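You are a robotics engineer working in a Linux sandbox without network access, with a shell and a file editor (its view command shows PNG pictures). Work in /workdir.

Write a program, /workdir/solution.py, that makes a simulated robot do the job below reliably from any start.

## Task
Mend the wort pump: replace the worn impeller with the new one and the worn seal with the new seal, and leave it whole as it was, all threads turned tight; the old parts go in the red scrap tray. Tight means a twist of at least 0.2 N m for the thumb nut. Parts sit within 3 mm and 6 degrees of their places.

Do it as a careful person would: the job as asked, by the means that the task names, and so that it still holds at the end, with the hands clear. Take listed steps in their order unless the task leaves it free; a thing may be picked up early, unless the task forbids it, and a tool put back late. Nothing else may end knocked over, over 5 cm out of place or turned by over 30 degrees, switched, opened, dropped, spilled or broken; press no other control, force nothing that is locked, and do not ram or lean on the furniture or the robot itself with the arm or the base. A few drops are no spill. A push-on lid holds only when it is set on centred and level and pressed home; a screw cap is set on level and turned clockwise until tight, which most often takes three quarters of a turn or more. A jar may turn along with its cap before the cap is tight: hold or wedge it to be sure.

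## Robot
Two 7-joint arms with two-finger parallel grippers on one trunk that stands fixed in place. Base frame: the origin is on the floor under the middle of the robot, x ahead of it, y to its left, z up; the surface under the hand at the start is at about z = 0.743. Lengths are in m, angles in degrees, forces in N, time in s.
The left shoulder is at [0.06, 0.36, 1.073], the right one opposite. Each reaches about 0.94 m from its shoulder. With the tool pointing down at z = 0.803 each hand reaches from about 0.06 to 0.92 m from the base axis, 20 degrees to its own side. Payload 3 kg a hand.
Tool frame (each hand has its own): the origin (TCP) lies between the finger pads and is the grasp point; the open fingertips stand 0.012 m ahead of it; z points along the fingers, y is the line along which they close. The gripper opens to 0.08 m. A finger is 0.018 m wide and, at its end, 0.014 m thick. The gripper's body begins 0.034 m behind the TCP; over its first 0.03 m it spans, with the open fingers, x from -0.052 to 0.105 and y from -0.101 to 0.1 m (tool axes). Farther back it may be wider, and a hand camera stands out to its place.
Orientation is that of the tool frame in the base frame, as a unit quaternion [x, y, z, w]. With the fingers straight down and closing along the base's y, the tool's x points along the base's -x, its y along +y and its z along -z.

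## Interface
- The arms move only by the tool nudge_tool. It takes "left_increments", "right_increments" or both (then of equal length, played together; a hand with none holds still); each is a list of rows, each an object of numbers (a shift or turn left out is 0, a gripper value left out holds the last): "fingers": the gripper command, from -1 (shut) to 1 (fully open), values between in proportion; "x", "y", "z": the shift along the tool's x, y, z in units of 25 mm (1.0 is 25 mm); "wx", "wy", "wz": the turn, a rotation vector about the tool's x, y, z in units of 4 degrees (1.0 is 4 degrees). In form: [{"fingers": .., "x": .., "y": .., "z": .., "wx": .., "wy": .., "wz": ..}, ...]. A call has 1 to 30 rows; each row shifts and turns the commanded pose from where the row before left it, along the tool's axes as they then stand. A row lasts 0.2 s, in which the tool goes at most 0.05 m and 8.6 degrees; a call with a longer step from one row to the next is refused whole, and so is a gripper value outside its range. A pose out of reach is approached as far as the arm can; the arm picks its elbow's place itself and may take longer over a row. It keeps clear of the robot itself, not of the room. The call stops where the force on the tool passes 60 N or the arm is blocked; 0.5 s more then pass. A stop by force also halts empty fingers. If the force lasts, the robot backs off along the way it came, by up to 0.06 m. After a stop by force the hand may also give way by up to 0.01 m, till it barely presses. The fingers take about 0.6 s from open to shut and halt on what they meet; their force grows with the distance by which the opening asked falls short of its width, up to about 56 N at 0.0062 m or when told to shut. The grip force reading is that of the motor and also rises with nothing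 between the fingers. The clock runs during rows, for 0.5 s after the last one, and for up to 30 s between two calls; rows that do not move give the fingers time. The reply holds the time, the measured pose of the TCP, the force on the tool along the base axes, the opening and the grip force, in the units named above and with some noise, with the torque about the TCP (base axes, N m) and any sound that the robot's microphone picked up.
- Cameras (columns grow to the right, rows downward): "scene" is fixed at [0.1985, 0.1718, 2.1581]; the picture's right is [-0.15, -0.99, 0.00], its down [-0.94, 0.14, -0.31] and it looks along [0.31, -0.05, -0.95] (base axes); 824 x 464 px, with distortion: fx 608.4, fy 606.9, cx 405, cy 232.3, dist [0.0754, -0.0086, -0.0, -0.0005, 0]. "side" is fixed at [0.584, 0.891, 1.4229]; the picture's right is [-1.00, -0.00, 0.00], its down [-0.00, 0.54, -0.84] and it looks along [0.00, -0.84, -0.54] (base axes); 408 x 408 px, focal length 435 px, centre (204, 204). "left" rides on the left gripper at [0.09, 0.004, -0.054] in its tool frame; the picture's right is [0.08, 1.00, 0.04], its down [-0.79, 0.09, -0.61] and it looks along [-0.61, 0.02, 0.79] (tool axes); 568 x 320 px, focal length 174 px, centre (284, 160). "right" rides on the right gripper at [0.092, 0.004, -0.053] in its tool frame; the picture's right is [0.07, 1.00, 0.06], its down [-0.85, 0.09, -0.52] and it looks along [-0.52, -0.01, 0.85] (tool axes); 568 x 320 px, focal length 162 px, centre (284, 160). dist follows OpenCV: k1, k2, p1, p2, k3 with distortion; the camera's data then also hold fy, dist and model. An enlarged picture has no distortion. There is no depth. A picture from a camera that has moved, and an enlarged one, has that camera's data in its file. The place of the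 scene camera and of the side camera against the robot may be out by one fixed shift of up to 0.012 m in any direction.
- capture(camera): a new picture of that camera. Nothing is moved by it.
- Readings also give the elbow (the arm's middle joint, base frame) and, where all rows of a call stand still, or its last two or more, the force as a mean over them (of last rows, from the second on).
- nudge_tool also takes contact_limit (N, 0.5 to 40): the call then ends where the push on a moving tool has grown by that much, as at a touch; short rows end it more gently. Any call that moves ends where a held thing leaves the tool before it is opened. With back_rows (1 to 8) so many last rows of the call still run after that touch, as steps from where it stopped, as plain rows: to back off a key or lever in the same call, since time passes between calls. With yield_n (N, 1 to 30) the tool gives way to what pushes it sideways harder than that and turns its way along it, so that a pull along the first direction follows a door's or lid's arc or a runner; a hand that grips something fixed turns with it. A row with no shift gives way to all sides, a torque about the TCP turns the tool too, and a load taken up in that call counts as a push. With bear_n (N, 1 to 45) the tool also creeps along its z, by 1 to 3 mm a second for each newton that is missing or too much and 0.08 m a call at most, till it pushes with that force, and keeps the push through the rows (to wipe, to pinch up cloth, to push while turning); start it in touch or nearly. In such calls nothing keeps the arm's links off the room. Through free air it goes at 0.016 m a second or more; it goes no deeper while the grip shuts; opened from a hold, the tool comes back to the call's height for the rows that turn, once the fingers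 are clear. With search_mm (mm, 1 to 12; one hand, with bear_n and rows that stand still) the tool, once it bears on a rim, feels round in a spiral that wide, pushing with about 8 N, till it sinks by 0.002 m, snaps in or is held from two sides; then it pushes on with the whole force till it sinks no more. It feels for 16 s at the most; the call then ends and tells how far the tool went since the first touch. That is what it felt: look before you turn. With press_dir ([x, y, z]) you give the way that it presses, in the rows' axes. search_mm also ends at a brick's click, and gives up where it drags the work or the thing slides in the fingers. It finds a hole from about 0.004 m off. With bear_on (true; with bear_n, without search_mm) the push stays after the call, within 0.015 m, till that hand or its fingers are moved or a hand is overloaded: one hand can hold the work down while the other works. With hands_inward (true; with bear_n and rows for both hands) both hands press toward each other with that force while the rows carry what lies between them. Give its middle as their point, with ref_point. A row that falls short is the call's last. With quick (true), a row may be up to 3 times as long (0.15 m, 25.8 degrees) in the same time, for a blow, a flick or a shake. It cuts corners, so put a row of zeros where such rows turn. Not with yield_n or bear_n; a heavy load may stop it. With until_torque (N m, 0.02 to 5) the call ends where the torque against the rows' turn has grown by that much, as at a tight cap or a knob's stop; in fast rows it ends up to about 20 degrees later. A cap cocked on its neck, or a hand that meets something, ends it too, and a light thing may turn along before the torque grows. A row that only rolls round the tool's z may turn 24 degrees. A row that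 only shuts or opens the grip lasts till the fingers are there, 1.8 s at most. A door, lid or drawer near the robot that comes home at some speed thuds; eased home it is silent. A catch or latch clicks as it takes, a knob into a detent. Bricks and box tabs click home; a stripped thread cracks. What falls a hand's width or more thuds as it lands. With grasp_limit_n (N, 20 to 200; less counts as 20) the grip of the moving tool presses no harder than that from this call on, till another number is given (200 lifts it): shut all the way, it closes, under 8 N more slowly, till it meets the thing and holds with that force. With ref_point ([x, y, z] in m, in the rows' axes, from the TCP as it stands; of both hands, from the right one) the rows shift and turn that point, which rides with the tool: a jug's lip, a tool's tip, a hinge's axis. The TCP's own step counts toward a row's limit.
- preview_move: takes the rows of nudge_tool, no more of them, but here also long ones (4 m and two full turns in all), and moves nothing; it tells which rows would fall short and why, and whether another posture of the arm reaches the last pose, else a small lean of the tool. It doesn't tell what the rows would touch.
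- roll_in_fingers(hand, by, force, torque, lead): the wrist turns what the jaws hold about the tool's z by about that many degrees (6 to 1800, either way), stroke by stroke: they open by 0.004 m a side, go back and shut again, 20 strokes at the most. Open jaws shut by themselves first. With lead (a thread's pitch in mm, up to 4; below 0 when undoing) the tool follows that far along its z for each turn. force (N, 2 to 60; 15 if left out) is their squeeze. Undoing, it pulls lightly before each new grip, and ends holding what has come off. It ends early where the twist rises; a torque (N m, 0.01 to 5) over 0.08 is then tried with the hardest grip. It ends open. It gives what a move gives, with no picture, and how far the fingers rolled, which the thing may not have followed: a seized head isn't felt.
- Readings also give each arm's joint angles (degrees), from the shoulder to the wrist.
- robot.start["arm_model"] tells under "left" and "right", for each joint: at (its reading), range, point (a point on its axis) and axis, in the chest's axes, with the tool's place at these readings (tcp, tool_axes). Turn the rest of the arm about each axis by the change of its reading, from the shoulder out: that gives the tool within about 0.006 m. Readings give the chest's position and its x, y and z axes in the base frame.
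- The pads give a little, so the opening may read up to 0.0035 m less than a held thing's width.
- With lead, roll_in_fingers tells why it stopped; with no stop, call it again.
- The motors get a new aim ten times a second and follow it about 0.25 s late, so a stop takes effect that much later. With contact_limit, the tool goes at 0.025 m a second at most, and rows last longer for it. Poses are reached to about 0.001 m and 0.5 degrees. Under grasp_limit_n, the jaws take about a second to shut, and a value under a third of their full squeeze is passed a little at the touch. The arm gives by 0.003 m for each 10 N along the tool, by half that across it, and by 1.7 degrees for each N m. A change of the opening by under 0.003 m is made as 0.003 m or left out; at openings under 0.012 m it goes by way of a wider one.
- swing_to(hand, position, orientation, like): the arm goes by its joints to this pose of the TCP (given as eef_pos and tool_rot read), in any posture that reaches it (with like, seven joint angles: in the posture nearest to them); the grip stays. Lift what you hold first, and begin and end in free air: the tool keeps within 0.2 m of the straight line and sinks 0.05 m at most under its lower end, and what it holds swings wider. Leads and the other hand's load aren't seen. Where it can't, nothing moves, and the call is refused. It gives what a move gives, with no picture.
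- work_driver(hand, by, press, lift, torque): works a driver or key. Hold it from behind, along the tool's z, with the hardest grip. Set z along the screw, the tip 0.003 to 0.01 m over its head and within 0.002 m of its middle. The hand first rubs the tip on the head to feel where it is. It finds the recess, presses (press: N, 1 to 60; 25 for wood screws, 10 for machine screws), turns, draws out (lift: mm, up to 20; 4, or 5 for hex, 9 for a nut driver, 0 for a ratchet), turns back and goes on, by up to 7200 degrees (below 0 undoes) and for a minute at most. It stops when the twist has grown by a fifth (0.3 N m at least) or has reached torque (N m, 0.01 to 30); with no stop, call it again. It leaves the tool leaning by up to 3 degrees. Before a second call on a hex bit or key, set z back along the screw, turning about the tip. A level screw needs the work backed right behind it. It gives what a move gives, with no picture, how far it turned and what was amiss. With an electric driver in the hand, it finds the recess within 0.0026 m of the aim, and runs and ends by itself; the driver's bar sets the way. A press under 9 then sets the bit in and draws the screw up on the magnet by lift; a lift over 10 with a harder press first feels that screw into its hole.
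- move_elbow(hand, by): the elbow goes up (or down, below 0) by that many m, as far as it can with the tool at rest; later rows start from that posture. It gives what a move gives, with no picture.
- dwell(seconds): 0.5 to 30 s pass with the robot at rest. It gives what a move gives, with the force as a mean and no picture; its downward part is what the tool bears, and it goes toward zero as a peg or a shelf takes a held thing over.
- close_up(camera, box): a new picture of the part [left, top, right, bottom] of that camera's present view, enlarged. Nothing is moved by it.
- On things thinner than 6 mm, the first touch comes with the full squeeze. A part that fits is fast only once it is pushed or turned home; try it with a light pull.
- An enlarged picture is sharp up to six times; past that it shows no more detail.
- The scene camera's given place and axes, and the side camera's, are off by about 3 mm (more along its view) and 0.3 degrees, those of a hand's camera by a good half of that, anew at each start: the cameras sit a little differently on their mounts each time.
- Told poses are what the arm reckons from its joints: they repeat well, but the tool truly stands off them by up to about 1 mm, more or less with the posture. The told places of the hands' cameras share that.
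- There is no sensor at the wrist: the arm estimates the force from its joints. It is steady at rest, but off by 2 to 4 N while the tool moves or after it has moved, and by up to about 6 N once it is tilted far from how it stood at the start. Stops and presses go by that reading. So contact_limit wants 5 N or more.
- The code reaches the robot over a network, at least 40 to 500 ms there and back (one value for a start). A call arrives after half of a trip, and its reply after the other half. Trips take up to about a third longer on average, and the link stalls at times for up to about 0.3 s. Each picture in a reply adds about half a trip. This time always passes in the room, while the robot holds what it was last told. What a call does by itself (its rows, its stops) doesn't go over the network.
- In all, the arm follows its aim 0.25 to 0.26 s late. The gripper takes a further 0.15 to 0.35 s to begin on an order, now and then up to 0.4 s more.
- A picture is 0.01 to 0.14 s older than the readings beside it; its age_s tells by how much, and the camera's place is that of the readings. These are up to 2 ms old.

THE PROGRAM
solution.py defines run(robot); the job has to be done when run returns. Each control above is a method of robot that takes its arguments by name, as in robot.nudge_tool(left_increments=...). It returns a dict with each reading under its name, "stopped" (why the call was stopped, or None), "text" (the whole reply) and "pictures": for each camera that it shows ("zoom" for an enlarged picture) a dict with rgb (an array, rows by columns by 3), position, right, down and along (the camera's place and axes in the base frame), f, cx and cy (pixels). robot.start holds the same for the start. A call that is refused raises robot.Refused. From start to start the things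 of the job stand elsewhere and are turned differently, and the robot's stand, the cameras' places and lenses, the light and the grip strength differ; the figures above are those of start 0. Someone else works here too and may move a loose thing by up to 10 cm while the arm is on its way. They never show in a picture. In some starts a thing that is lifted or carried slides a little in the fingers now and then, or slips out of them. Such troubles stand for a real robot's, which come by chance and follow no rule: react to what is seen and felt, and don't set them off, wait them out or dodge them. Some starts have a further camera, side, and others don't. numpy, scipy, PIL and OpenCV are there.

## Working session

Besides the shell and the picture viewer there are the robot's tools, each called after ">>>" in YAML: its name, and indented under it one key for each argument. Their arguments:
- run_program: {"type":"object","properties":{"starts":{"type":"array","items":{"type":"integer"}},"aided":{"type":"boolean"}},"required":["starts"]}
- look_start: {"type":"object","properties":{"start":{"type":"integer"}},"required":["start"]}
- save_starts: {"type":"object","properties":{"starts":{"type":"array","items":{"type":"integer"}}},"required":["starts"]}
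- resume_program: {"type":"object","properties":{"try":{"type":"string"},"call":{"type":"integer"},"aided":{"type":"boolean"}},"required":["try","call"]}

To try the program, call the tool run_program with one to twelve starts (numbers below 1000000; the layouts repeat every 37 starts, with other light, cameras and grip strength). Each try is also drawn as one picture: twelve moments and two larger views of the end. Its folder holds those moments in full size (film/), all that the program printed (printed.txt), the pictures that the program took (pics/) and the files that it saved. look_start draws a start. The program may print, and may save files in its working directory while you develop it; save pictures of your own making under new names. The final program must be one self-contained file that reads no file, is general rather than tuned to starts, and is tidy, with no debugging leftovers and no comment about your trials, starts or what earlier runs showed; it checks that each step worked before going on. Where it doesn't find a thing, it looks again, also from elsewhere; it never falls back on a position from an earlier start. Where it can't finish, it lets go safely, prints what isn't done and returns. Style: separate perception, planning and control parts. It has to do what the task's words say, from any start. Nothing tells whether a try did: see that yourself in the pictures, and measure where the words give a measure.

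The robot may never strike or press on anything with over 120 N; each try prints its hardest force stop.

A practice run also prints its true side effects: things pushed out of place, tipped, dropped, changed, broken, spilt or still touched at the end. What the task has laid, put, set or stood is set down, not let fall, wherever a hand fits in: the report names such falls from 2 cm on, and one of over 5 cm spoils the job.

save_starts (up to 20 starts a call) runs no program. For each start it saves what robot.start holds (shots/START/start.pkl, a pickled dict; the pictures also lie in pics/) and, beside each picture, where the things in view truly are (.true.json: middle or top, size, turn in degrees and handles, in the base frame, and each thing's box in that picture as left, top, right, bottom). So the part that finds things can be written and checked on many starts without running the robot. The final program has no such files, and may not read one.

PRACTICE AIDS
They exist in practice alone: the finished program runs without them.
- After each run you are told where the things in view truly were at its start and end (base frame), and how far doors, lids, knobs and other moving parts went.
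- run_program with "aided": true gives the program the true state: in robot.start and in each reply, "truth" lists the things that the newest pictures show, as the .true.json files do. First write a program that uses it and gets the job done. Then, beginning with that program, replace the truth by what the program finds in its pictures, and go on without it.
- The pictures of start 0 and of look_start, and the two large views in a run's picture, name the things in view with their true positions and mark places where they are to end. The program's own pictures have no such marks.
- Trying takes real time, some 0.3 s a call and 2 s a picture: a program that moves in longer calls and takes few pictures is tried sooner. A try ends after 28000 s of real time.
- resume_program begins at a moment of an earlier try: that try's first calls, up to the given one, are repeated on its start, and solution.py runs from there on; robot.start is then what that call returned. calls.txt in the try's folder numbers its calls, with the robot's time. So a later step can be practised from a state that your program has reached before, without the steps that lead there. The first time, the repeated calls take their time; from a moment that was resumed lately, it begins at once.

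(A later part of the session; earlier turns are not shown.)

```bash
cd /workdir && wc -l src/*.py && cat src/1_head.py src/3_plan.py
```

```text
   179 src/1_head.py
   191 src/2a_view.py
   340 src/2b_parts.py
   403 src/3_plan.py
   245 src/4_control.py
   390 src/5_handling.py
   393 src/6_job.py
  2141 total
"""Mend the wort pump: new impeller and seal in, worn ones in the scrap tray, cover back on and nuts tight.

After the model of the work come four parts: perception (pictures to places), planning (places to hand poses),
control (hand poses to robot calls) and the job, which strings them together and checks each step.
Lengths are in m and angles in degrees, in the robot's base frame.
"""
from collections import namedtuple
from functools import cached_property, partial
from itertools import permutations, product

import cv2
import numpy as np
from scipy import ndimage
from scipy.optimize import least_squares
from scipy.spatial.transform import Rotation

# ======================================================================================================
# Model
# ======================================================================================================

# The pump at scale 1; the scale is measured. *_Z are heights over the table.
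PLATE_SIDE, PLATE_R, PLATE_Z, FLANGE_R, FLANGE_Z = 0.144, 0.09, 0.005, 0.063, 0.1295
SEAT_Z, SPIGOT_R, SPIGOT_Z, PIN_Z = 0.1343, 0.0247, 0.143, 0.156
STUD_CIRCLE, STUD_ANGLES, STUD_Z = 0.05145, np.array([180, 65, -65]), 0.160
BETWEEN_STUDS = np.array([22, 32, 43, 90, 137, 148, 158])
IMPELLER_Z, COVER_Z, INLET_R, BORE_R, LUG_R = 0.157, 0.2058, 0.0115, 0.0083, 0.0092
NUT_SEATED_Z, NUT_ENTERED_Z, PITCH = 0.1886, 0.195, 0.001

# Each kind of part at scale 1: its size, how wide it is between the fingers and how far below its top it is taken.
Kind = namedtuple('Kind', 'radius height top_radius foot_radius grip_width grip_depth')
NUT = Kind(0.0136, 0.0412, 0.0136, 0.0075, 0.026, 0.002)
COVER = Kind(0.073, 0.0665, 0.0127, 0.039, 0.023, 0.0152)
IMPELLER = Kind(0.0226, 0.0433, 0.0226, 0.0161, 0.044, -0.001)
SEAL = Kind(0.030, 0.005, 0.030, 0.030, 0.005, -0.0078)
# The tilts in which each kind comes to rest: upright, on its side and on its head.
LYING = 77.5
TILTS = {NUT: (0, LYING, 180), IMPELLER: (0, LYING, 180), COVER: (0, 106, 117), SEAL: (0,)}

# The surroundings, which do not scale.
ROUGH_TABLE_Z = 0.743
WORK_MIDDLE, WORK_REACH = (0.68, 0.0), (0.48, 0.85)       # the part of the room ahead that is looked at
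REST_H, TRAY_FLOOR, TRAY_H = 0.016, 0.004, 0.033

FINGERTIP = 0.012      # how far the fingertips stand ahead of the TCP
SIDES = ('left', 'right')
UP = np.array([0.0, 0.0, 1.0])

# A hand pose: the TCP, the turn about the vertical and the lean about the fingers' closing line.
Pose = namedtuple('Pose', 'pos yaw lean')
# Where a part belongs on the pump: the middle of its top and its yaw.
Seat = namedtuple('Seat', 'top yaw')
# The scrap tray: the middle of its floor, the heading of its long side and its size.
Tray = namedtuple('Tray', 'middle yaw length width')


class Trouble(Exception):
    """A step did not work."""


class Refusal(Trouble):
    """The robot refused a call."""


class Missing(Trouble):
    """A part was looked for everywhere in vain."""


class Pump:
    """The fixed body of the pump: the foot of its axis, its scale and the heading of the cover's outlet."""

    def __init__(self, foot, scale, outlet):
        self.foot, self.scale, self.outlet = foot, scale, outlet

    def axis(self, height):
        return self.foot + height * self.scale * UP

    def studs(self, height):
        return self.axis(height) + STUD_CIRCLE * self.scale * heading(self.outlet + STUD_ANGLES)

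    def carries(self, part):
        return bool(apart(part.top, self.foot) < FLANGE_R * self.scale and part.top[2] > self.axis(FLANGE_Z)[2])

    def between_studs(self, angle):
        """The nearest direction to this one in which fingers on either side of the axis clear the studs."""
        return angle + min(wrap(self.outlet + BETWEEN_STUDS - angle, 180), key=abs)


class Part:
    """A loose part as last known: the middle of its top, and its own axes, of which the last points up when it stands."""

    def __init__(self, name, kind, scale, seat=None, fitted=False):
        self.name, self.kind, self.scale = name, kind, scale
        self.radius, self.height, self.top_radius, self.foot_radius, self.grip_width, self.grip_depth = scale * np.array(kind)
        self.seat = seat
        self.top, self.axes = (seat.top, about_z(seat.yaw)) if seat else (None, np.eye(3))
        self.fitted = fitted        # whether it is on the pump
        self.felt = fitted          # whether its place is known better than one picture can tell
        self.lost = False           # whether it has to be searched for

    foot = property(lambda self: self.top - self.height * self.axes[:, 2])
    middle = property(lambda self: (self.top + self.foot) / 2)
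    yaw = property(lambda self: bearing(self.axes[:, 0]))
    tilt = property(lambda self: tilt_of(self.axes))
    worn = property(lambda self: self.name.startswith('worn'))
    fallen = property(lambda self: self.kind is not SEAL and self.tilt > 45)

    def rise(self, tilt):
        """How high the middle of its top is over its lowest point, at this tilt."""
        tilt = np.radians(tilt)
        return max(self.height * np.cos(tilt) + self.foot_radius * np.sin(tilt), self.top_radius * np.sin(tilt))


def heading(angle):
    """Level unit vectors at these angles from the x axis."""
    angle = np.radians(angle)
    return np.stack([np.cos(angle), np.sin(angle), np.zeros_like(angle)], axis=-1)


def bearing(vector):
    return float(np.degrees(np.arctan2(vector[1], vector[0])))


def wrap(angle, period=360):
    return (angle + period / 2) % period - period / 2


def unit(vectors):
    return vectors / np.linalg.norm(vectors, axis=-1, keepdims=True)


def at(point, z):
    """The point at height z over or under this one."""
    return np.array([point[0], point[1], z])


def apart(a, b):
    """Level distance."""
    return np.linalg.norm(np.asarray(a)[..., :2] - np.asarray(b)[..., :2], axis=-1)


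def about_z(angle):
    return np.column_stack([heading(float(angle)), heading(angle + 90.0), UP])


def about(axis, angle):
    return Rotation.from_rotvec(angle * axis, degrees=True).as_matrix()


def tilt_of(axes):
    return np.degrees(np.arccos(np.clip(axes[2, 2], -1, 1)))


def lean_of(tool):
    return np.degrees(np.arcsin(-tool[2, 0]))


def tool_axes(pose):
    return Rotation.from_euler('ZY', [pose.yaw, -pose.lean], degrees=True).as_matrix() @ np.diag([-1.0, 1.0, -1.0])


def shifted(pose, by):
    return pose._replace(pos=pose.pos + by)


def raised(pose, by):
    return shifted(pose, by * UP)


def turn_between(a, b):
    return np.hypot(a.yaw - b.yaw, a.lean - b.lean)


def line(start, end, step, turn):
    """Evenly spaced poses after start, up to end, no more than step and turn apart."""
    count = max(np.linalg.norm(end.pos - start.pos) / step, turn_between(start, end) / turn)
    shares = np.linspace(0, 1, int(np.ceil(max(count, 1))) + 1)[1:]
    return [Pose(*(a + (b - a) * share for a, b in zip(start, end))) for share in shares]


# ======================================================================================================
# Planning
# ======================================================================================================

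UPPER_ARM, FOREARM, ARM_FOLDED, ARM_SPAN, WRIST_BACK, WRIST_ASIDE = 0.327, 0.393, 0.225, 0.713, 0.207, 0.088
WRIST_BENT_BACK = -28       # as far as the sixth joint is used
YAW_RANGE = {'left': (-190, 100), 'right': (-100, 190)}     # from the bearing of the hand off its shoulder
LEAN_RANGE = (-62, 32)      # with a standing part on the table; above 0 the hand's camera goes down
LOW_LEANS = (-45, 20)       # the same with a flat or fallen one
GRIP_LEANS = (0, 12, -12, 20, -22, 26, 32, -32, 42, -42, -52)

# The hand as balls (x, y, z, radius) in its tool frame: palm, plug, camera with its bracket, and neck.
HAND_BALLS = np.array([(x, y, -0.052, 0.018) for x in (-0.008, 0.008) for y in np.linspace(-0.084, 0.084, 9)]
                      + [(-0.042, y, -0.058, 0.014) for y in (-0.005, 0.012)]
                      + [(0.089, 0, -0.062, 0.027), (0.05, 0, -0.085, 0.02), (0, 0, -0.13, 0.055), (0, 0, -0.2, 0.06)])
# One shut finger: the face of its tip, its pad and its root.
FINGER_BALLS = np.array([(x, y, 0.0105, 0.0015) for x in np.linspace(-0.008, 0.008, 5) for y in np.linspace(0.001, 0.013, 4)]
                        + [(0, 0.009, -0.004, 0.009), (0, 0.016, -0.022, 0.012)])
LONG_WAY = 0.12         # from this distance on an empty hand is swung by the joints, and may stray and sink

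Grip = namedtuple('Grip', 'reach pose')
Strokes = namedtuple('Strokes', 'reach lean low high')


class Bench:
    """What is known of the table and the things on it. Obstacles are posts: upright cylinders (x, y, top, radius)."""

    def __init__(self, pump, tray, parts, spots, clutter):
        self.pump, self.tray, self.parts = pump, tray, parts
        self.spots = spots          # places on the table, well inside its edges
        self.clutter = clutter      # posts of the things that are no part of the job

    @property
    def table_z(self):
        return self.pump.foot[2]

    def adopt(self, part):
        """Count a part that was mapped as clutter among the parts. A seal's rest stays, as a place to keep off."""
        self.parts.append(part)
        self.clutter = self.clutter[apart(self.clutter, part.top) > part.radius + 0.042]
        if part.kind is SEAL:
            self.clutter = np.vstack([self.clutter, (*at(part.top, self.table_z), 0.055)])

    def move_tray(self, tray):
        """What lies in the tray goes along with it."""
        turn = about_z(tray.yaw - self.tray.yaw)
        for part in self.parts:
            if self.in_tray(part.middle) and part.foot[2] < self.table_z + TRAY_H:
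                part.top, part.axes = tray.middle + turn @ (part.top - self.tray.middle), turn @ part.axes
        self.tray = tray

    def floor_z(self, point):
        """The height of the pump's base plate, the tray's floor or the table, whichever is at this point."""
        if np.abs((point - self.pump.foot) @ about_z(self.pump.outlet))[:2].max() < PLATE_SIDE / 2 * self.pump.scale:
            return self.pump.axis(PLATE_Z)[2]
        return self.tray.middle[2] if self.in_tray(point) else self.table_z

    def in_tray(self, point, margin=0.0):
        inside = np.abs((point - self.tray.middle) @ about_z(self.tray.yaw))[:2] + margin
        return bool(np.all(inside < [self.tray.length / 2, self.tray.width / 2]))

    def posts(self, *without):
        pump, tray = self.pump, self.tray
        posts = [(*pump.axis(top), radius * pump.scale)
                 for top, radius in ((PLATE_Z, PLATE_R), (FLANGE_Z, FLANGE_R), (SPIGOT_Z, SPIGOT_R))]
        posts += [(*top, 0.003) for top in (pump.axis(PIN_Z), *pump.studs(STUD_Z))]
        along, across = (tray.length / 2 - 0.003) * heading(tray.yaw), (tray.width / 2 - 0.003) * heading(tray.yaw + 90)
        for wall, run in ((along, across), (-along, across), (across, along), (-across, along)):
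            posts += [(*at(tray.middle + wall + share * run, self.table_z + TRAY_H), 0.004)
                      for share in np.linspace(-1, 1, 15)]
        for part in self.parts:
            if part not in without and part.kind is COVER and not part.fallen:
                posts += [(*part.top, INLET_R * part.scale), (*part.top - 0.036 * part.scale * UP, part.radius)]
            elif part not in without:
                posts += [(*end + radius * np.sin(np.radians(part.tilt)) * UP, radius)
                          for end, radius in ((part.top, part.radius), (part.foot, part.foot_radius))]
        return np.vstack([posts, self.clutter])


class Hold:
    """How a part sits in a hand: its top and axes in the tool frame, and the hand's lean for setting it down.

    That is upright if the hand can lean so far, else on its side; the cover rocks upright from halfway there.
    Fallen scrap, and what is held by its ends, stays as it is.
    """

    def __init__(self, part, pos, tool, seen=None):
        self.part, self.top, self.axes = part, (part.top - pos) @ tool, tool.T @ part.axes
        self.seen = seen        # the top and axes as the hand's camera sees them
        lean = wrap(np.degrees(np.arctan2(-self.axes[0, 2], -self.axes[2, 2])) + 60) - 60
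        if part.fallen and (part.worn or abs(self.axes[1, 2]) > 0.7):
            self.lean = lean_of(tool)
        elif part.fallen and part.kind is COVER:
            self.lean = np.clip(lean, *LOW_LEANS)
        elif part.fallen and not LEAN_RANGE[0] - 8 < lean < LEAN_RANGE[1] + 8:
            self.lean = np.clip(lean - np.sign(lean) * LYING, *LOW_LEANS)
        else:
            self.lean = np.clip(lean, *(LOW_LEANS if part.kind is SEAL else LEAN_RANGE)) * (abs(lean) > 1.5)
        set_down = tool_axes(Pose(pos, 0.0, self.lean)) @ self.axes
        self.turn = bearing(set_down[:, 0])      # the part's yaw less the hand's
        self.tilt = tilt_of(set_down)
        self.depth = part.rise(self.tilt)

    def pose_for(self, top, yaw):
        """The hand pose with this yaw that holds the part upright with its top there."""
        pose = Pose(top, yaw, self.lean)
        return shifted(pose, -tool_axes(pose) @ self.top)

    def placed(self, pos, tool):
        """The part's top and axes with the hand there."""
        return pos + tool @ self.top, tool @ self.axes

    def balls(self, pose):
        """Balls round the part's lower rim."""
        top, axes = self.placed(pose.pos, tool_axes(pose))
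        rim = (self.part.radius - 0.005) * heading(np.arange(0, 360, 30)) - (self.part.height - 0.005) * UP
        return np.column_stack([top + rim @ axes.T, np.full(len(rim), 0.005)])


class Reach:
    """Where one arm can go and what room it takes."""

    def __init__(self, side, shoulder):
        self.side, self.shoulder, self.table_z = side, shoulder, ROUGH_TABLE_Z

    def wrist(self, pose):
        along = tool_axes(pose)[:, 2]
        neck = pose.pos - WRIST_BACK * along
        inward = self.shoulder - neck
        return neck + WRIST_ASIDE * unit(inward - (inward @ along) * along)

    def _arm_angles(self, pose):
        """With the elbow up: the arm's bearing and the slopes of upper arm and forearm."""
        offset = self.wrist(pose) - self.shoulder
        length = np.clip(np.linalg.norm(offset), ARM_FOLDED, ARM_SPAN)
        slope = np.arctan2(offset[2], np.hypot(*offset[:2]))
        bends = [np.arccos((near ** 2 + length ** 2 - far ** 2) / (2 * near * length))
                 for near, far in ((UPPER_ARM, FOREARM), (FOREARM, UPPER_ARM))]
        return bearing(offset), slope + bends[0], slope - bends[1]

    def _elbow_and_wrist(self, pose):
        turn, *slopes = self._arm_angles(pose)
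        limbs = [length * (np.cos(slope) * heading(turn) + np.sin(slope) * UP)
                 for length, slope in zip((UPPER_ARM, FOREARM), slopes)]
        return self.shoulder + np.cumsum(limbs, axis=0)

    def posture(self, pose):
        """Joint angles near those that reach the pose with the elbow up and the upper arm not twisted."""
        turn, upper, fore = self._arm_angles(pose)
        upper, fore, mirror = np.degrees(upper), np.degrees(fore), np.sign(self.shoulder[1])
        outward = pose.lean * np.cos(np.radians(pose.yaw - turn))
        return [-mirror * turn, 75 - upper, 0, upper - fore + 27, 0, fore + 78 - outward, mirror * (pose.yaw - turn)]

    def slack(self, pose):
        """How much farther the arm could stretch."""
        return ARM_SPAN - np.linalg.norm(self.wrist(pose) - self.shoulder)

    def allows(self, pose):
        """Whether the pose is in reach, with the hand's body clear of the table and of the other arm's shoulder."""
        tool = tool_axes(pose)
        lowest = pose.pos[2] + (HAND_BALLS[:, :3] @ tool[2] - HAND_BALLS[:, 3]).min()
        return (0 <= self.slack(pose) < ARM_SPAN - ARM_FOLDED and self.posture(pose)[5] > WRIST_BENT_BACK
                and lowest > self.table_z + 0.006 and apart(pose.pos - 0.3 * tool[:, 2], self.shoulder * [1, -1, 1]) > 0.23)

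    def yaws(self, point, period, phase=0.0):
        """The yaws, whole periods from phase, that the wrist can take at this point."""
        low, high = bearing(point - self.shoulder) + np.array(YAW_RANGE[self.side])
        return np.arange(low + (phase - low) % period, high, period)

    def strain(self, pose):
        """From 0 with the wrist in the middle of its turn to 1 at either end."""
        low, high = YAW_RANGE[self.side]
        return abs(2 * (pose.yaw - bearing(pose.pos - self.shoulder)) - low - high) / (high - low)

    def nearest(self, pose):
        """The pose drawn level toward the shoulder until it is in reach."""
        return shifted(pose, 1.15 * min(self.slack(pose), 0) * heading(bearing(pose.pos - self.shoulder)))

    def balls(self, pose, opening=None, hold=None):
        """The hand and forearm as balls in the base frame; with the fingers if an opening is given, and with the load.

        Near the wrist, the forearm bulges toward the other arm.
        """
        local, tool = HAND_BALLS, tool_axes(pose)
        if opening is not None:
            finger = FINGER_BALLS + [0, opening / 2, 0, 0]
            local = np.vstack([local, finger, finger * [1, -1, 1, 1]])
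        elbow, wrist = self._elbow_and_wrist(pose)
        forearm = np.linspace(wrist, elbow - 0.06 * UP, 7)
        bulge = forearm[:3] + 0.08 * np.sign(self.shoulder[1]) * unit(np.cross(tool[:, 2], pose.pos - wrist))
        balls = [np.column_stack([pose.pos + local[:, :3] @ tool.T, local[:, 3]]), [(*point, 0.06) for point in (*bulge, *forearm)]]
        return np.vstack(balls + ([hold.balls(pose)] if hold else []))

    def rest(self):
        """A pose beside the work, out of the scene camera's way."""
        return Pose(self.shoulder + [0.22, 0.24 * np.sign(self.shoulder[1]), 0.05], 0.0, 0.0)


def gap(balls, posts):
    """The least distance between any ball and any post; below 0 where they overlap."""
    out = apart(balls[:, None], posts) - posts[:, 3]
    up = balls[:, None, 2] - posts[:, 2]
    distance = np.where((out > 0) & (up > 0), np.hypot(out, up), np.maximum(out, up))
    return float((distance - balls[:, None, 3]).min())


def best_pose(reach, poses, posts, opening, hold=None, cost=None, least=0.002):
    """Of the poses in reach and at least so clear of the posts, the one with fair room and least cost; else None."""
    cost = cost or reach.strain
    rated = [(gap(reach.balls(pose, opening, hold), posts), cost(pose), pose) for pose in poses if reach.allows(pose)]
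    rated = [(min(room, 0.02) - 0.01 * price, pose) for room, price, pose in rated if room > least and price < np.inf]
    return max(rated, key=lambda entry: entry[0])[1] if rated else None


def plan_path(reach, start, goal, bench, hold=None):
    """The corners of a way up, across and down that clears everything. A load is carried as low as it can be."""
    def corners(z):
        return [raised(pose, max(z - pose.pos[2], 0)) for pose in (start, goal)] + [goal]

    posts, distance = bench.posts(hold and hold.part), apart(start.pos, goal.pos)
    hang = max(FINGERTIP, hold.depth + hold.top[2] if hold else 0)
    near = apart(np.linspace(start.pos, goal.pos, 12)[:, None], posts).min(axis=0) < 0.3
    safe = posts[near, 2].max(initial=bench.table_z + 0.05) + hang + 0.07
    if distance < 0.005 and abs(start.yaw - goal.yaw) + abs(start.lean - goal.lean) < 5:
        return corners(max(start.pos[2], goal.pos[2]))
    if hold or distance < LONG_WAY:
        margin = 0.015 if distance < LONG_WAY else 0.025
        for z in np.arange(max(start.pos[2], goal.pos[2]), safe, 0.01):
            up, over, _ = corners(z)
            if all(gap(reach.balls(pose, 0.06, hold), posts) > margin for pose in [up] + line(up, over, 0.02, 12)):
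                return corners(z)
    return corners(safe)


def touch_pose(reach, point, lean):
    """The pose, facing away from the shoulder, in which the lowest part of the fingertips is at this point."""
    pose = Pose(point, bearing(point - reach.shoulder), lean)
    return shifted(pose, -tool_axes(pose) @ (0.008 * np.sign(lean), 0, FINGERTIP))


def least_lean(reach, points, spare=0.0):
    """The least lean with which the fingertips reach all these points, with so much to spare."""
    return next((lean for lean in range(0, 20, 4) if all(reach.slack(touch_pose(reach, point, lean)) > spare for point in points)), 20)


def opening_for(part):
    if part.kind is COVER:
        return part.grip_width + 0.018
    return max(part.grip_width, part.fallen * part.height) + (0.018 if part.kind is NUT else 0.015)


def width_in(grip, part):
    """How wide the part is between the fingers in this grip."""
    if not part.fallen:
        return part.grip_width
    if part.kind is COVER:
        return 2 * LUG_R * part.scale
    if part.tilt > 150:
        return 2 * part.foot_radius
    return part.height if abs(tool_axes(grip)[:, 1] @ part.axes[:, 2]) > 0.7 else part.grip_width


def wall_grip(seal, yaw, quarter, lean):
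    """The pose with the seal's wall between the fingertips, on the side a quarter turn from the hand's yaw."""
    out = unit(np.cross(seal.axes[:, 2], heading(yaw + quarter - 90)))
    return Pose(seal.top + (seal.radius - seal.grip_width / 2) * out - seal.grip_depth * UP, yaw, lean)


def grip_poses(reach, part, lean):
    """The ways to take a part: a seal by its wall, an impeller by two vane tips or aslant by its disc, the others by the top.

    One that lies on its side is taken across its head or by its ends, one that stands on its head by its foot,
    and a fallen cover by its highest lug.
    """
    point = part.top - part.grip_depth * UP
    if part.kind is SEAL:
        return [wall_grip(part, yaw, quarter, lean) for yaw in reach.yaws(point, 15) for quarter in (-90, 90)]
    if not part.fallen:
        if part.kind is IMPELLER and (part.fitted or not lean):
            return [Pose(point, yaw, lean) for yaw in reach.yaws(point, 60, part.yaw + 90)]
        return [Pose(point - 0.005 * (part.kind is IMPELLER) * UP, yaw, lean) for yaw in reach.yaws(point, 15, part.yaw)]
    head, way = part.top - 0.008 * part.axes[:, 2], bearing(part.axes[:, 2])
    if part.kind is COVER:
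        lugs = part.foot + part.scale * (STUD_CIRCLE * heading(STUD_ANGLES) + 0.004 * UP) @ part.axes.T
        holds = [(lugs[lugs[:, 2].argmax()] - 0.006 * UP, 180, way)]
    elif part.tilt > 150:
        holds = [(part.foot - 0.008 * UP, 15, 0)]
    else:
        holds = [(head, 180, way), (at(part.middle, head[2]), 180, way + 90)]
    poses = [Pose(point, yaw, lean) for point, period, phase in holds for yaw in reach.yaws(point, period, phase)]
    return [shifted(pose, -0.0055 * tool_axes(pose)[:, 2]) for pose in poses]


def plan_grip(reaches, part, bench, lean, cost, failed):
    """Which arm takes a part, and how; else None.

    If it can be: unlike the grips that failed, so that a fallen part can be turned up, with room to spare,
    with this lean and by the first arm.
    """
    posts, tilts = bench.posts(part), [35 if part.kind is COVER else part.tilt - 65] * int(part.fallen) + [np.inf]
    for shunned, tilt, least, more, reach in product((failed, []), tilts, (0.007, 0.002, -0.002), GRIP_LEANS, reaches):
        poses = [pose for pose in grip_poses(reach, part, lean + more)
                 if Hold(part, pose.pos, tool_axes(pose)).tilt < tilt and all(turn_between(pose, bad) > 25 for bad in shunned)]
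        pose = best_pose(reach, poses, posts, opening_for(part), cost=None if part.fallen else cost, least=least)
        if pose:
            return Grip(reach, pose)
    return None


def amend_grip(grip, part, bench):
    """The pose most like the planned one, now that the part has been seen from near; else None."""
    return best_pose(grip.reach, grip_poses(grip.reach, part, grip.pose.lean), bench.posts(part), opening_for(part), least=-0.003,
                     cost=lambda pose: abs(pose.yaw - grip.pose.yaw) / 20 + apart(pose.pos, grip.pose.pos) / 0.01)


def plan_perched_grip(reach, seal, bench):
    """How to take a seal that lies askew on the pump, with nothing but its wall between the fingers; else None."""
    posts = bench.posts(seal)
    for deeper in (0.0025, 0.001, -0.0005):
        poses = [raised(wall_grip(seal, yaw, quarter, 0.0), -deeper) for yaw in reach.yaws(seal.top, 3) for quarter in (-90, 90)]
        poses = [pose for pose in poses if gap(reach.balls(pose, seal.grip_width), posts) > 0.001]
        pose = best_pose(reach, poses, posts, opening_for(seal), cost=lambda pose: 0.1 * reach.strain(pose), least=0.001)
        if pose:
            return pose
    return None


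def plan_spots(reaches, part, bench):
    """Roomy places on the table, near the pump, where all these arms can easily take the part; the best first.

    The way there should not lead over another loose part.
    """
    posts = bench.posts(part)
    room = (apart(bench.spots[:, None], posts) - posts[:, 3] - 0.04 * (posts[:, 2] > bench.table_z + 0.08)).min(axis=1)
    distance = np.array([apart(bench.spots, reach.shoulder) for reach in reaches])
    slack = np.minimum(ARM_SPAN + WRIST_ASIDE - 0.01 - distance, distance - 0.28).min(axis=0)
    merit = np.minimum(room - part.radius, 0.075) + 0.5 * np.minimum(slack, 0.1) - 0.15 * apart(bench.spots, bench.pump.foot)
    ways = np.linspace(bench.pump.foot, bench.spots, 15)
    merit -= 0.02 * sum(apart(ways, other.middle).min(axis=0) < part.radius + other.radius + 0.01
                        for other in bench.parts if other is not part and not other.fitted)
    fit = (room > part.radius + 0.015) & (slack > 0.04)
    return [at(spot, bench.table_z) for spot in bench.spots[fit][distinct_best(merit[fit], bench.spots[fit], 6, 0.04)]]


def plan_set_down(reach, hold, yaw, places, bench):
    """The hand pose that stands the held part on one of these places, with little turning from this yaw; else None.

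    A part that has yet to be turned up is laid a quarter turn round, to offer other grips.
    """
    turn = 90 if hold.tilt > 45 and not hold.part.worn else 0
    poses = [hold.pose_for(place + hold.depth * UP, turned) for place in places for turned in reach.yaws(place, 15, yaw)]
    return best_pose(reach, poses, bench.posts(hold.part), opening_for(hold.part), hold, least=0.005,
                     cost=lambda pose: abs(abs(pose.yaw - yaw) - turn) / 360 + 0.3 * reach.strain(pose))


def tray_places(tray):
    """Places in either half of the tray."""
    return [tray.middle + along * tray.length * heading(tray.yaw) + across * heading(tray.yaw + 90)
            for along in (-0.22, 0.22) for across in (0, -0.009, 0.009)]


def plan_search(part, bench, changes, reach=0.13):
    """Patches (middle, reach) of the level surfaces on which a part may be, from where it was last known outward.

    Returns those at changes in the picture that no other part accounts for, and those that cover the whole table.
    """
    def on_table(middles, half):
        return [(middle, half) for middle in middles if np.abs(bench.spots - middle).max(axis=1).min() < half + 0.1]

    others = [other for other in bench.parts if other is not part and not other.lost]
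    likely = on_table([at(place, bench.table_z) for place in changes
                       if all(apart(place, other.middle) > other.radius - 0.005 for other in others)], 0.04)
    every = on_table(at(part.top, bench.table_z) + box_of_shifts((0.55, 0.8, 0), 2 * reach), reach + 0.01)
    if part.lost and apart(part.top, bench.pump.foot) < reach:
        every += [(part.seat.top - part.height * UP, 0.01), (bench.pump.axis(FLANGE_Z), FLANGE_R)]
    return [sorted(patches, key=lambda patch: np.linalg.norm(patch[0] - part.foot)) for patches in (likely, every)]


def plan_lookout(reach, place, bench):
    """A pose high over the place, with the hand's camera on the side away from the pump."""
    posts = bench.posts()
    point = reach.shoulder + max(apart(place, reach.shoulder), 0.28) * heading(bearing(place - reach.shoulder))
    point = at(point, posts[apart(posts, point) < 0.25, 2].max(initial=bench.table_z + 0.15) + 0.08)
    yaw = min(reach.yaws(point, 15)[2:-2], key=lambda yaw: abs(wrap(yaw - bearing(bench.pump.foot - place))))
    return reach.nearest(Pose(point, yaw, 0.0))


def plan_strokes(reaches, top, posts, leans=(0, 4, -4, 7, -7, 10, -10, 13, -13, 16, -16)):
    """The arm, its lean, and the lowest and highest yaw for turning a nut whose top is here."""
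    options = []
    for lean, reach in product(leans, reaches):
        yaws = reach.yaws(top, 5)
        runs, count = ndimage.label([reach.slack(Pose(top + 0.02 * UP, yaw, lean)) >= 0
                                     and gap(reach.balls(Pose(top, yaw, lean)), posts) > 0.005 for yaw in yaws])
        spans = [yaws[runs == run + 1] for run in range(count)]
        options += [(np.ptp(span) - 5 * abs(lean), Strokes(reach, lean, span[0], span[-1])) for span in spans if len(span) > 9]
        if any(merit > 170 for merit, _ in options):
            break
    if not options:
        raise Trouble('a nut is out of reach')
    return max(options, key=lambda option: option[0])[1]
```

```bash
cd /workdir && cat src/5_handling.py
```

```text
# ======================================================================================================
# The job
# ======================================================================================================

# The share of a part's outline that must show: where the part is expected, anywhere else, and to need no further look.
SEEN, FOUND, SURE = 0.5, 0.65, 0.75
HOVER = 0.06                # how far above a grip the hand looks at the part
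TRIES = 5


def attempt(action, *arguments):
    """Returns what went wrong, or None. A picture that nothing can be fitted to counts as a setback too."""
    try:
        action(*arguments)
    except (Trouble, ValueError, IndexError) as setback:
        print(f'Setback: {setback}.')
        return setback
    return None


def gather(looks):
    """The sightings of one look after another, until one is beyond doubt."""
    sightings = []
    for look in looks:
        sightings += look
        if any(sighting.support > SURE for sighting in look):
            break
    return sightings


class Handler:
    """Finds, takes, carries and sets down parts with either hand. One hand works at a time; the other rests."""

    def __init__(self, robot):
        link = Link(robot)
        self.arms = {side: Arm(link, side) for side in SIDES}
        self.cameras = {side: Camera(link, side, arm) for side, arm in self.arms.items()}
        self.scene = Camera(link, 'scene')
        self.bench = None
        self.overview = None    # the scene camera's view of the table as it was at first
        self.balked = None      # the held part, if it met something where it was to be set down
        self.mirages = []       # the tops of sightings that did not bear a nearer look

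    @property
    def fitter(self):
        """The arm that works on the pump."""
        return self.nearest_arm(self.bench.pump.studs(0))

    def reaches(self, first):
        return [first.reach] + [arm.reach for arm in self.arms.values() if arm is not first]

    def nearest_arm(self, points):
        return min(self.arms.values(), key=lambda arm: apart(points, arm.reach.shoulder).max())

    def rest(self, but=None):
        for arm in self.arms.values():
            if arm is not but and apart(arm.pos, arm.reach.rest().pos) > 0.03:
                arm.travel(*plan_path(arm.reach, arm.aim, arm.reach.rest(), self.bench))

    def go(self, arm, goal, opening=None):
        self.rest(but=arm)
        arm.travel(*plan_path(arm.reach, arm.aim, goal, self.bench, arm.hold), opening)

    def can_carry(self, arm, goal):
        """A steep lean may bring a joint to its end: then the robot is asked."""
        return abs(goal.lean) < 25 or arm.can_fly(plan_path(arm.reach, arm.aim, raised(goal, HOVER), self.bench, arm.hold) + [goal])

    # ---- Looking

    def calibrate(self):
        """Draw both hands back and see by their fingers how their cameras sit."""
        for side, arm in self.arms.items():
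            camera, rest = self.cameras[side], arm.reach.rest()
            for yaw in (0, 40, -40):
                arm.fly([rest._replace(yaw=yaw)], 0.08)
                error = camera_error(camera.close(arm.pos, 0.036))
                if error is not None:
                    camera.error = camera.error + error
                    break

    def survey(self):
        """Find the pump, the tray and the room on the table. Returns the tops of the nuts."""
        for guess in pump_candidates(self.scene.whole()):
            view = self.scene.close(guess.axis(0.17), 0.1)
            found = measure_pump([view], guess, 0.008, 0)
            if found:
                break
        else:
            raise Trouble('the pump was not seen')
        rough = found[0]
        self.map_bench(rough)
        self.bench.parts = [Part('cover', COVER, rough.scale, Seat(rough.axis(COVER_Z + 0.02), 0.0))]
        arm, views = self.fitter, []
        for yaw in sorted(arm.reach.yaws(rough.foot, 120, rough.outlet + 60), reverse=arm.side == 'left'):
            self.go(arm, Pose(rough.axis(COVER_Z) + 0.07 * UP, yaw, 0.0), 0.08)
            views.append(self.cameras[arm.side].close(rough.axis(NUT_SEATED_Z), 0.065))
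        found = measure_pump(views, rough, 0.028, 0.028)
        if not found:
            raise Trouble('the pump could not be measured')
        seen, knobs = found
        lean = least_lean(arm.reach, [seen.axis(COVER_Z)])
        top_z = self.feel_height(arm, [seen.axis(COVER_Z)], lean)
        spots = plan_spots([arm.reach], Part('fingers', NUT, 1), self.bench)
        table_z = self.feel_height(arm, [at(spot, seen.foot[2]) for spot in spots], lean)
        pump = Pump(at(seen.foot, table_z), (top_z - table_z) / COVER_Z, seen.outlet)
        self.scene.error = self.scene.error + fixed_camera_error(view, rough, pump)
        self.map_bench(pump)
        return knobs + pump.axis(COVER_Z) - seen.axis(COVER_Z)

    def map_bench(self, pump):
        self.rest()
        self.overview = self.scene.whole()
        views = [self.overview] + [view for camera in self.cameras.values() for view in (camera.first, camera.whole())
                                   if view.shows(table_round(pump)).mean() > 0.2]
        tray = next(filter(None, (find_tray(view, pump) for view in views)), None)
        if not tray:
            raise Trouble('the scrap tray was not seen')
        floor = box_of_shifts((tray.length / 2 - 0.01, tray.width / 2 - 0.01, 0), 0.02) @ about_z(tray.yaw).T
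        known = [(*point, 0.005) for point in tray.middle + floor + TRAY_H * UP]
        for arm in self.arms.values():
            arm.reach.table_z = pump.foot[2]
        self.bench = Bench(pump, tray, [], *map_table(views, pump, known + [(*pump.axis(COVER_Z), PLATE_R * pump.scale)]))

    def feel_height(self, arm, points, lean):
        """The height of a surface, felt with the fingertips at one of these points where it was seen."""
        for point in points:
            pose = touch_pose(arm.reach, point, lean)
            self.go(arm, raised(pose, 0.04), 0.012)
            if not arm.creep(raised(pose, 0.008)):
                arm.touch(raised(pose, -0.012))
            if not arm.push(0.004) and abs(arm.pos[2] - pose.pos[2]) < 0.008:
                return point[2] + arm.pos[2] - pose.pos[2]
        raise Trouble('nothing was felt where a surface was seen')

    def unclaimed(self, part, sightings):
        """The fair sightings over the table that are not of another part of the same kind."""
        others = [other for other in self.bench.parts if other is not part and other.kind is part.kind and not other.lost]
        return [seen for seen in sightings if seen.support > SEEN and apart(self.bench.spots, seen.top).min() < 0.15
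                and all(apart(seen.top - part.height / 2 * seen.axes[:, 2], other.middle) > part.radius for other in others)]

    def accept(self, part, sightings):
        """Put the part where it was best seen. Returns whether it was seen at all."""
        if sightings:
            part.top, part.axes, _ = max(sightings, key=lambda sighting: sighting.support)
            part.felt = part.lost = False
            part.fitted = part.kind is not NUT and self.bench.pump.carries(part)
        return bool(sightings)

    def glimpse(self, arm, part):
        """Sightings of a part from the hand that hovers over it."""
        view = self.cameras[arm.side].close(part.middle, part.radius + 0.03)
        if part.kind is SEAL:
            return self.unclaimed(part, find_ring(view, part, part.top, self.bench.table_z + np.array([0, TRAY_FLOOR, REST_H])))
        tilts = sorted(TILTS[part.kind], key=lambda tilt: abs(tilt - part.tilt))
        place = at(part.middle, part.top[2] - part.rise(tilts[0]))
        finders = [partial(find_resting, tilt=tilt, place=place, reach=0.025) for tilt in tilts]
        return gather(self.unclaimed(part, find(view, part)) for find in ([finders[0], find_drawn] if part.fitted else finders))

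    def look_on_pump(self, part):
        """See how a part lies on the pump, from further sides if need be. Returns whether it is there."""
        def look_from(yaw):
            self.go(arm, Pose(above, yaw, 0.0), 0.08)
            return self.glimpse(arm, part)

        arm, above = self.fitter, part.seat.top + (HOVER + FINGERTIP) * UP
        yaws = sorted(arm.reach.yaws(above, 90, arm.aim.yaw), key=lambda yaw: abs(yaw - arm.aim.yaw))
        return self.accept(part, gather(map(look_from, yaws)))

    def confirm(self, arm, part, learn=False):
        """Sight a part; where its place was known by touch and it is seen near there, that place stands.

        With learn, the difference is put down to the camera.
        """
        top, axes, felt = part.top, part.axes, part.felt
        if not self.accept(part, self.glimpse(arm, part)):
            return False
        if felt and np.linalg.norm(top - part.top) < (0.005 if learn else 0.002):
            if learn:
                self.cameras[arm.side].learn(top - part.top)
            part.top, part.felt = top, True
            if part.kind is NUT or np.abs(axes - part.axes).max() < 0.025:
                part.axes = axes
        return True

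    def search(self, part):
        """Look for a part: in its seat if it was lost near there, where the scene has changed, and then all over."""
        last = part.top, part.axes
        if part.lost and apart(part.top, part.seat.top) < 0.06 and not self.doubt(part.seat.top):
            part.top, part.axes = part.seat.top, about_z(part.seat.yaw)
            if self.look_on_pump(part):
                return
        part.top, part.axes = last
        self.rest()
        changes = find_changes(self.overview, self.scene.whole(), self.bench.table_z + 0.025) if part.lost else []
        likely, every = plan_search(part, self.bench, changes)
        passes = ((likely, False), (likely[:4], True), (every, False), (every, True))
        for patches, from_hands in passes if len(self.mirages) < 3 * TRIES else ():
            looks = (self.scan(self.camera_over(place, from_hands), part, place, reach) for place, reach in patches)
            if self.accept(part, [sighting for sighting in gather(looks) if sighting.support > FOUND]):
                return
        raise Missing(f'the {part.name} was not found')

    def doubt(self, top):
        return 0.1 * sum(np.linalg.norm(top - mirage) < 0.01 for mirage in self.mirages)

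    def camera_over(self, place, from_hands):
        """Get a free view of the place, for the scene camera or for that of the nearer hand. Returns the camera."""
        if not from_hands:
            self.rest()
            return self.scene
        arm = self.nearest_arm(place)
        self.go(arm, plan_lookout(arm.reach, place, self.bench), 0.08)
        return self.cameras[arm.side]

    def scan(self, camera, part, place, reach):
        """Sightings of a part on one patch. A seal is put half way between its floor and the height of its rest."""
        def on_its_floor(top, axes, support):
            top = view.at_height(top, top[2] + max(self.bench.floor_z(top) - place[2], REST_H / 2 * (part.kind is SEAL)))
            return Sighting(top, axes, support - self.doubt(top))

        view = camera.close(place, max(reach, 0.12) + max(part.radius, part.height))
        return gather(self.unclaimed(part, [on_its_floor(*seen) for seen in find_resting(view, part, tilt, place, reach)])
                      for tilt in (TILTS[part.kind] if reach < 0.1 or apart(place, part.top) < 0.3 else (0,)))

    def gauge(self, arm):
        """See how the held part sits, and follow what it has slid since the last look. Seen end on, its swing does not show."""
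        part, before = arm.hold.part, arm.hold.seen
        view = self.cameras[arm.side].close(part.middle, part.radius + 0.02)
        for sunk, least in ((0, SURE if part.fallen else SEEN), (0.016, FOUND + 0.1 * part.fallen)):
            top, axes, support = find_held(view, part, part.top - sunk * UP, part.axes)[0]
            if support > least:
                break
        else:
            arm.shut()
            return
        if part.kind is SEAL:
            part.top, part.axes = top, axes
        elif before:
            sight, shift = unit(top - view.place), top - arm.pos - arm.axes @ before[0]
            swing = np.eye(3) if abs(sight @ part.axes[:, 2]) > 0.93 else axes @ (arm.axes @ before[1]).T
            if np.linalg.norm(np.cross(shift, sight)) < 0.0008 and np.linalg.norm(swing[:2, 2]) < 0.03:
                return
            part.top, part.axes = part.top + shift, swing @ part.axes
        arm.hold = Hold(part, arm.pos, arm.axes, ((top - arm.pos) @ arm.axes, arm.axes.T @ axes))

    def check_tray(self, arm):
        """Look at the tray from the hand that holds a part over it. Returns whether it is seen in its place."""
        bench = self.bench
        tray = find_tray_again(self.cameras[arm.side].whole(), bench.pump, bench.tray)
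        if tray and apart(tray.middle, bench.tray.middle) < 0.012 and abs(tray.yaw - bench.tray.yaw) < 8:
            return True
        if not tray:
            self.park(arm, [arm.reach])
            self.rest()
            tray = find_tray_again(self.scene.whole(), bench.pump, bench.tray)
        if not tray:
            raise Trouble('the scrap tray was not seen')
        bench.move_tray(tray)
        return False

    # ---- Moving parts

    def grasp(self, arm, part, grip):
        """Go down to the grip and shut. Returns whether the part is held; if not, the hand is open above it again."""
        above, width = arm.aim, width_in(grip, part)
        arm.move(raised(grip, 0.035))
        arm.creep(grip)
        if arm.pos[2] < grip.pos[2] + 0.003 and abs(arm.shut() - width) < 0.0015 + 0.06 * width:
            if part.kind is not SEAL:
                part.top = part.top + arm.centred(part.middle) - part.middle
            arm.hold = Hold(part, arm.pos, arm.axes)
            self.gauge(arm)
            return True
        arm.open(opening_for(part))
        arm.move(above)
        return False

    def seize(self, part, first, lean=0, cost=None):
        """Grip a part where it stands, with this arm if that can. Returns the arm that holds it."""
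        misses, failed = 0, []
        for _ in range(2 * TRIES):
            grip, planned = plan_grip(self.reaches(first), part, self.bench, lean, cost, failed), part.top
            arm = grip and self.arms[grip.reach.side]
            if grip and attempt(self.go, arm, raised(grip.pose, HOVER), opening_for(part)):
                failed.append(grip.pose)
            elif not grip or misses == 2 or not (self.confirm(arm, part) or part.fitted):
                self.mirages.append(planned)
                part.lost, misses, failed = True, 0, failed + [grip.pose] if grip else []
                self.search(part)
            elif np.linalg.norm(planned - part.top) < 0.015:
                pose = amend_grip(grip, part, self.bench)
                if pose and self.grasp(arm, part, pose):
                    return arm
                misses, failed = misses + 1, failed + [grip.pose]
        raise Trouble(f'the {part.name} could not be gripped')

    def bring(self, part, arm, lean=0, cost=None):
        """Get a part into this hand with about this lean, if need be by way of a place that is handier."""
        for _ in range(TRIES):
            taker = self.seize(part, arm, lean, cost)
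            if taker is arm and abs(arm.hold.lean - lean) + arm.hold.tilt * (part.kind is not SEAL) < 8:
                return
            self.park(taker, [taker.reach, arm.reach])
        raise Trouble(f'the {part.name} could not be got into the {arm.side} hand')

    def let_go(self, arm, opening=None):
        """Stop pressing, open and rise."""
        opening = opening or opening_for(arm.hold.part)
        arm.ease()
        arm.open(opening)
        arm.fly([raised(arm.aim, 0.005), raised(arm.aim, 0.015), raised(arm.aim, HOVER)])

    def set_down(self, arm, pose):
        """Stand the held part where this pose was to put it, and see that it is there.

        A part that meets the table early in a second place hangs lower than was thought; so does a cover held by a lug.
        """
        part = arm.hold.part
        foot = arm.hold.placed(pose.pos, tool_axes(pose))[0] - arm.hold.depth * UP
        self.gauge(arm)
        pose = arm.hold.pose_for(foot + arm.hold.depth * UP, pose.yaw)
        arm.move(raised(pose, 0.03))
        if not arm.creep(raised(pose, 0.012)):
            arm.touch(raised(pose, -0.015))
        elif not (part is self.balked or part.kind is COVER and arm.hold.tilt > 15):
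            self.balked, self.bench.spots = part, self.bench.spots[apart(self.bench.spots, foot) > part.radius + 0.02]
            raise Trouble(f'something is in the way of the {part.name}')
        self.balked = None
        self.let_go(arm)
        part.top = at(part.middle if part.fallen else part.foot, foot[2] + part.height)
        part.axes, part.felt = about_z(part.yaw), part.kind is not SEAL
        if not self.confirm(arm, part, learn=abs(arm.aim.lean) < 18):
            part.lost = True
            self.search(part)

    def park(self, arm, reaches):
        """Stand the held part on the table where these arms can take it."""
        for spot in plan_spots(reaches, arm.hold.part, self.bench):
            pose = plan_set_down(arm.reach, arm.hold, arm.aim.yaw, [spot], self.bench)
            if pose and self.can_carry(arm, pose):
                self.go(arm, raised(pose, HOVER))
                return self.set_down(arm, pose)
        raise Trouble(f'no room to put the {arm.hold.part.name} down')

    def free_hands(self):
        """Get the hands empty and clear of the work."""
        for arm in self.arms.values():
            if apart(arm.pos, arm.reach.rest().pos) > 0.03 or arm.hold:
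                arm.take_aim()
                if arm.hold and not arm.hold.part.fitted:
                    arm.move(arm.reach.nearest(raised(arm.aim, HOVER)), step=0.004)
                    self.park(arm, [arm.reach])
                else:
                    self.let_go(arm, min(arm.width + 0.008, 0.08))

    def lower_loads(self):
        """As a last resort, leave what is still held on whatever is under it."""
        for arm in self.arms.values():
            if arm.hold:
                arm.touch(arm.aim._replace(pos=at(arm.aim.pos, self.bench.table_z)))
                self.let_go(arm)

    def recover(self):
        """After a mishap: free the hands, search for what is lost, and take a nut that has fallen on the pump off it."""
        self.free_hands()
        for part in self.bench.parts if self.bench else []:
            if part.lost:
                self.search(part)
            if part.kind is NUT and not part.fitted and self.bench.pump.carries(part):
                arm = self.seize(part, self.fitter)
                self.park(arm, [arm.reach])

    def scrap(self, part):
        """Put a part into the tray, from the hand that holds it or from the table."""
        for _ in range(2 * TRIES):
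            nearest, places = self.nearest_arm(self.bench.tray.middle), tray_places(self.bench.tray)
            arm = next((arm for arm in self.arms.values() if arm.hold), None)
            if not arm and self.bench.in_tray(part.middle, part.radius):
                return
            arm = arm or self.seize(part, nearest, least_lean(nearest.reach, places, 0.008))
            pose = plan_set_down(arm.reach, arm.hold, arm.aim.yaw, places, self.bench)
            if not (pose and self.can_carry(arm, pose)):
                self.park(arm, [arm.reach, nearest.reach])
                continue
            self.go(arm, raised(pose, HOVER))
            if self.check_tray(arm):
                self.set_down(arm, pose)
        raise Trouble(f'the {part.name} did not get into the tray')
```

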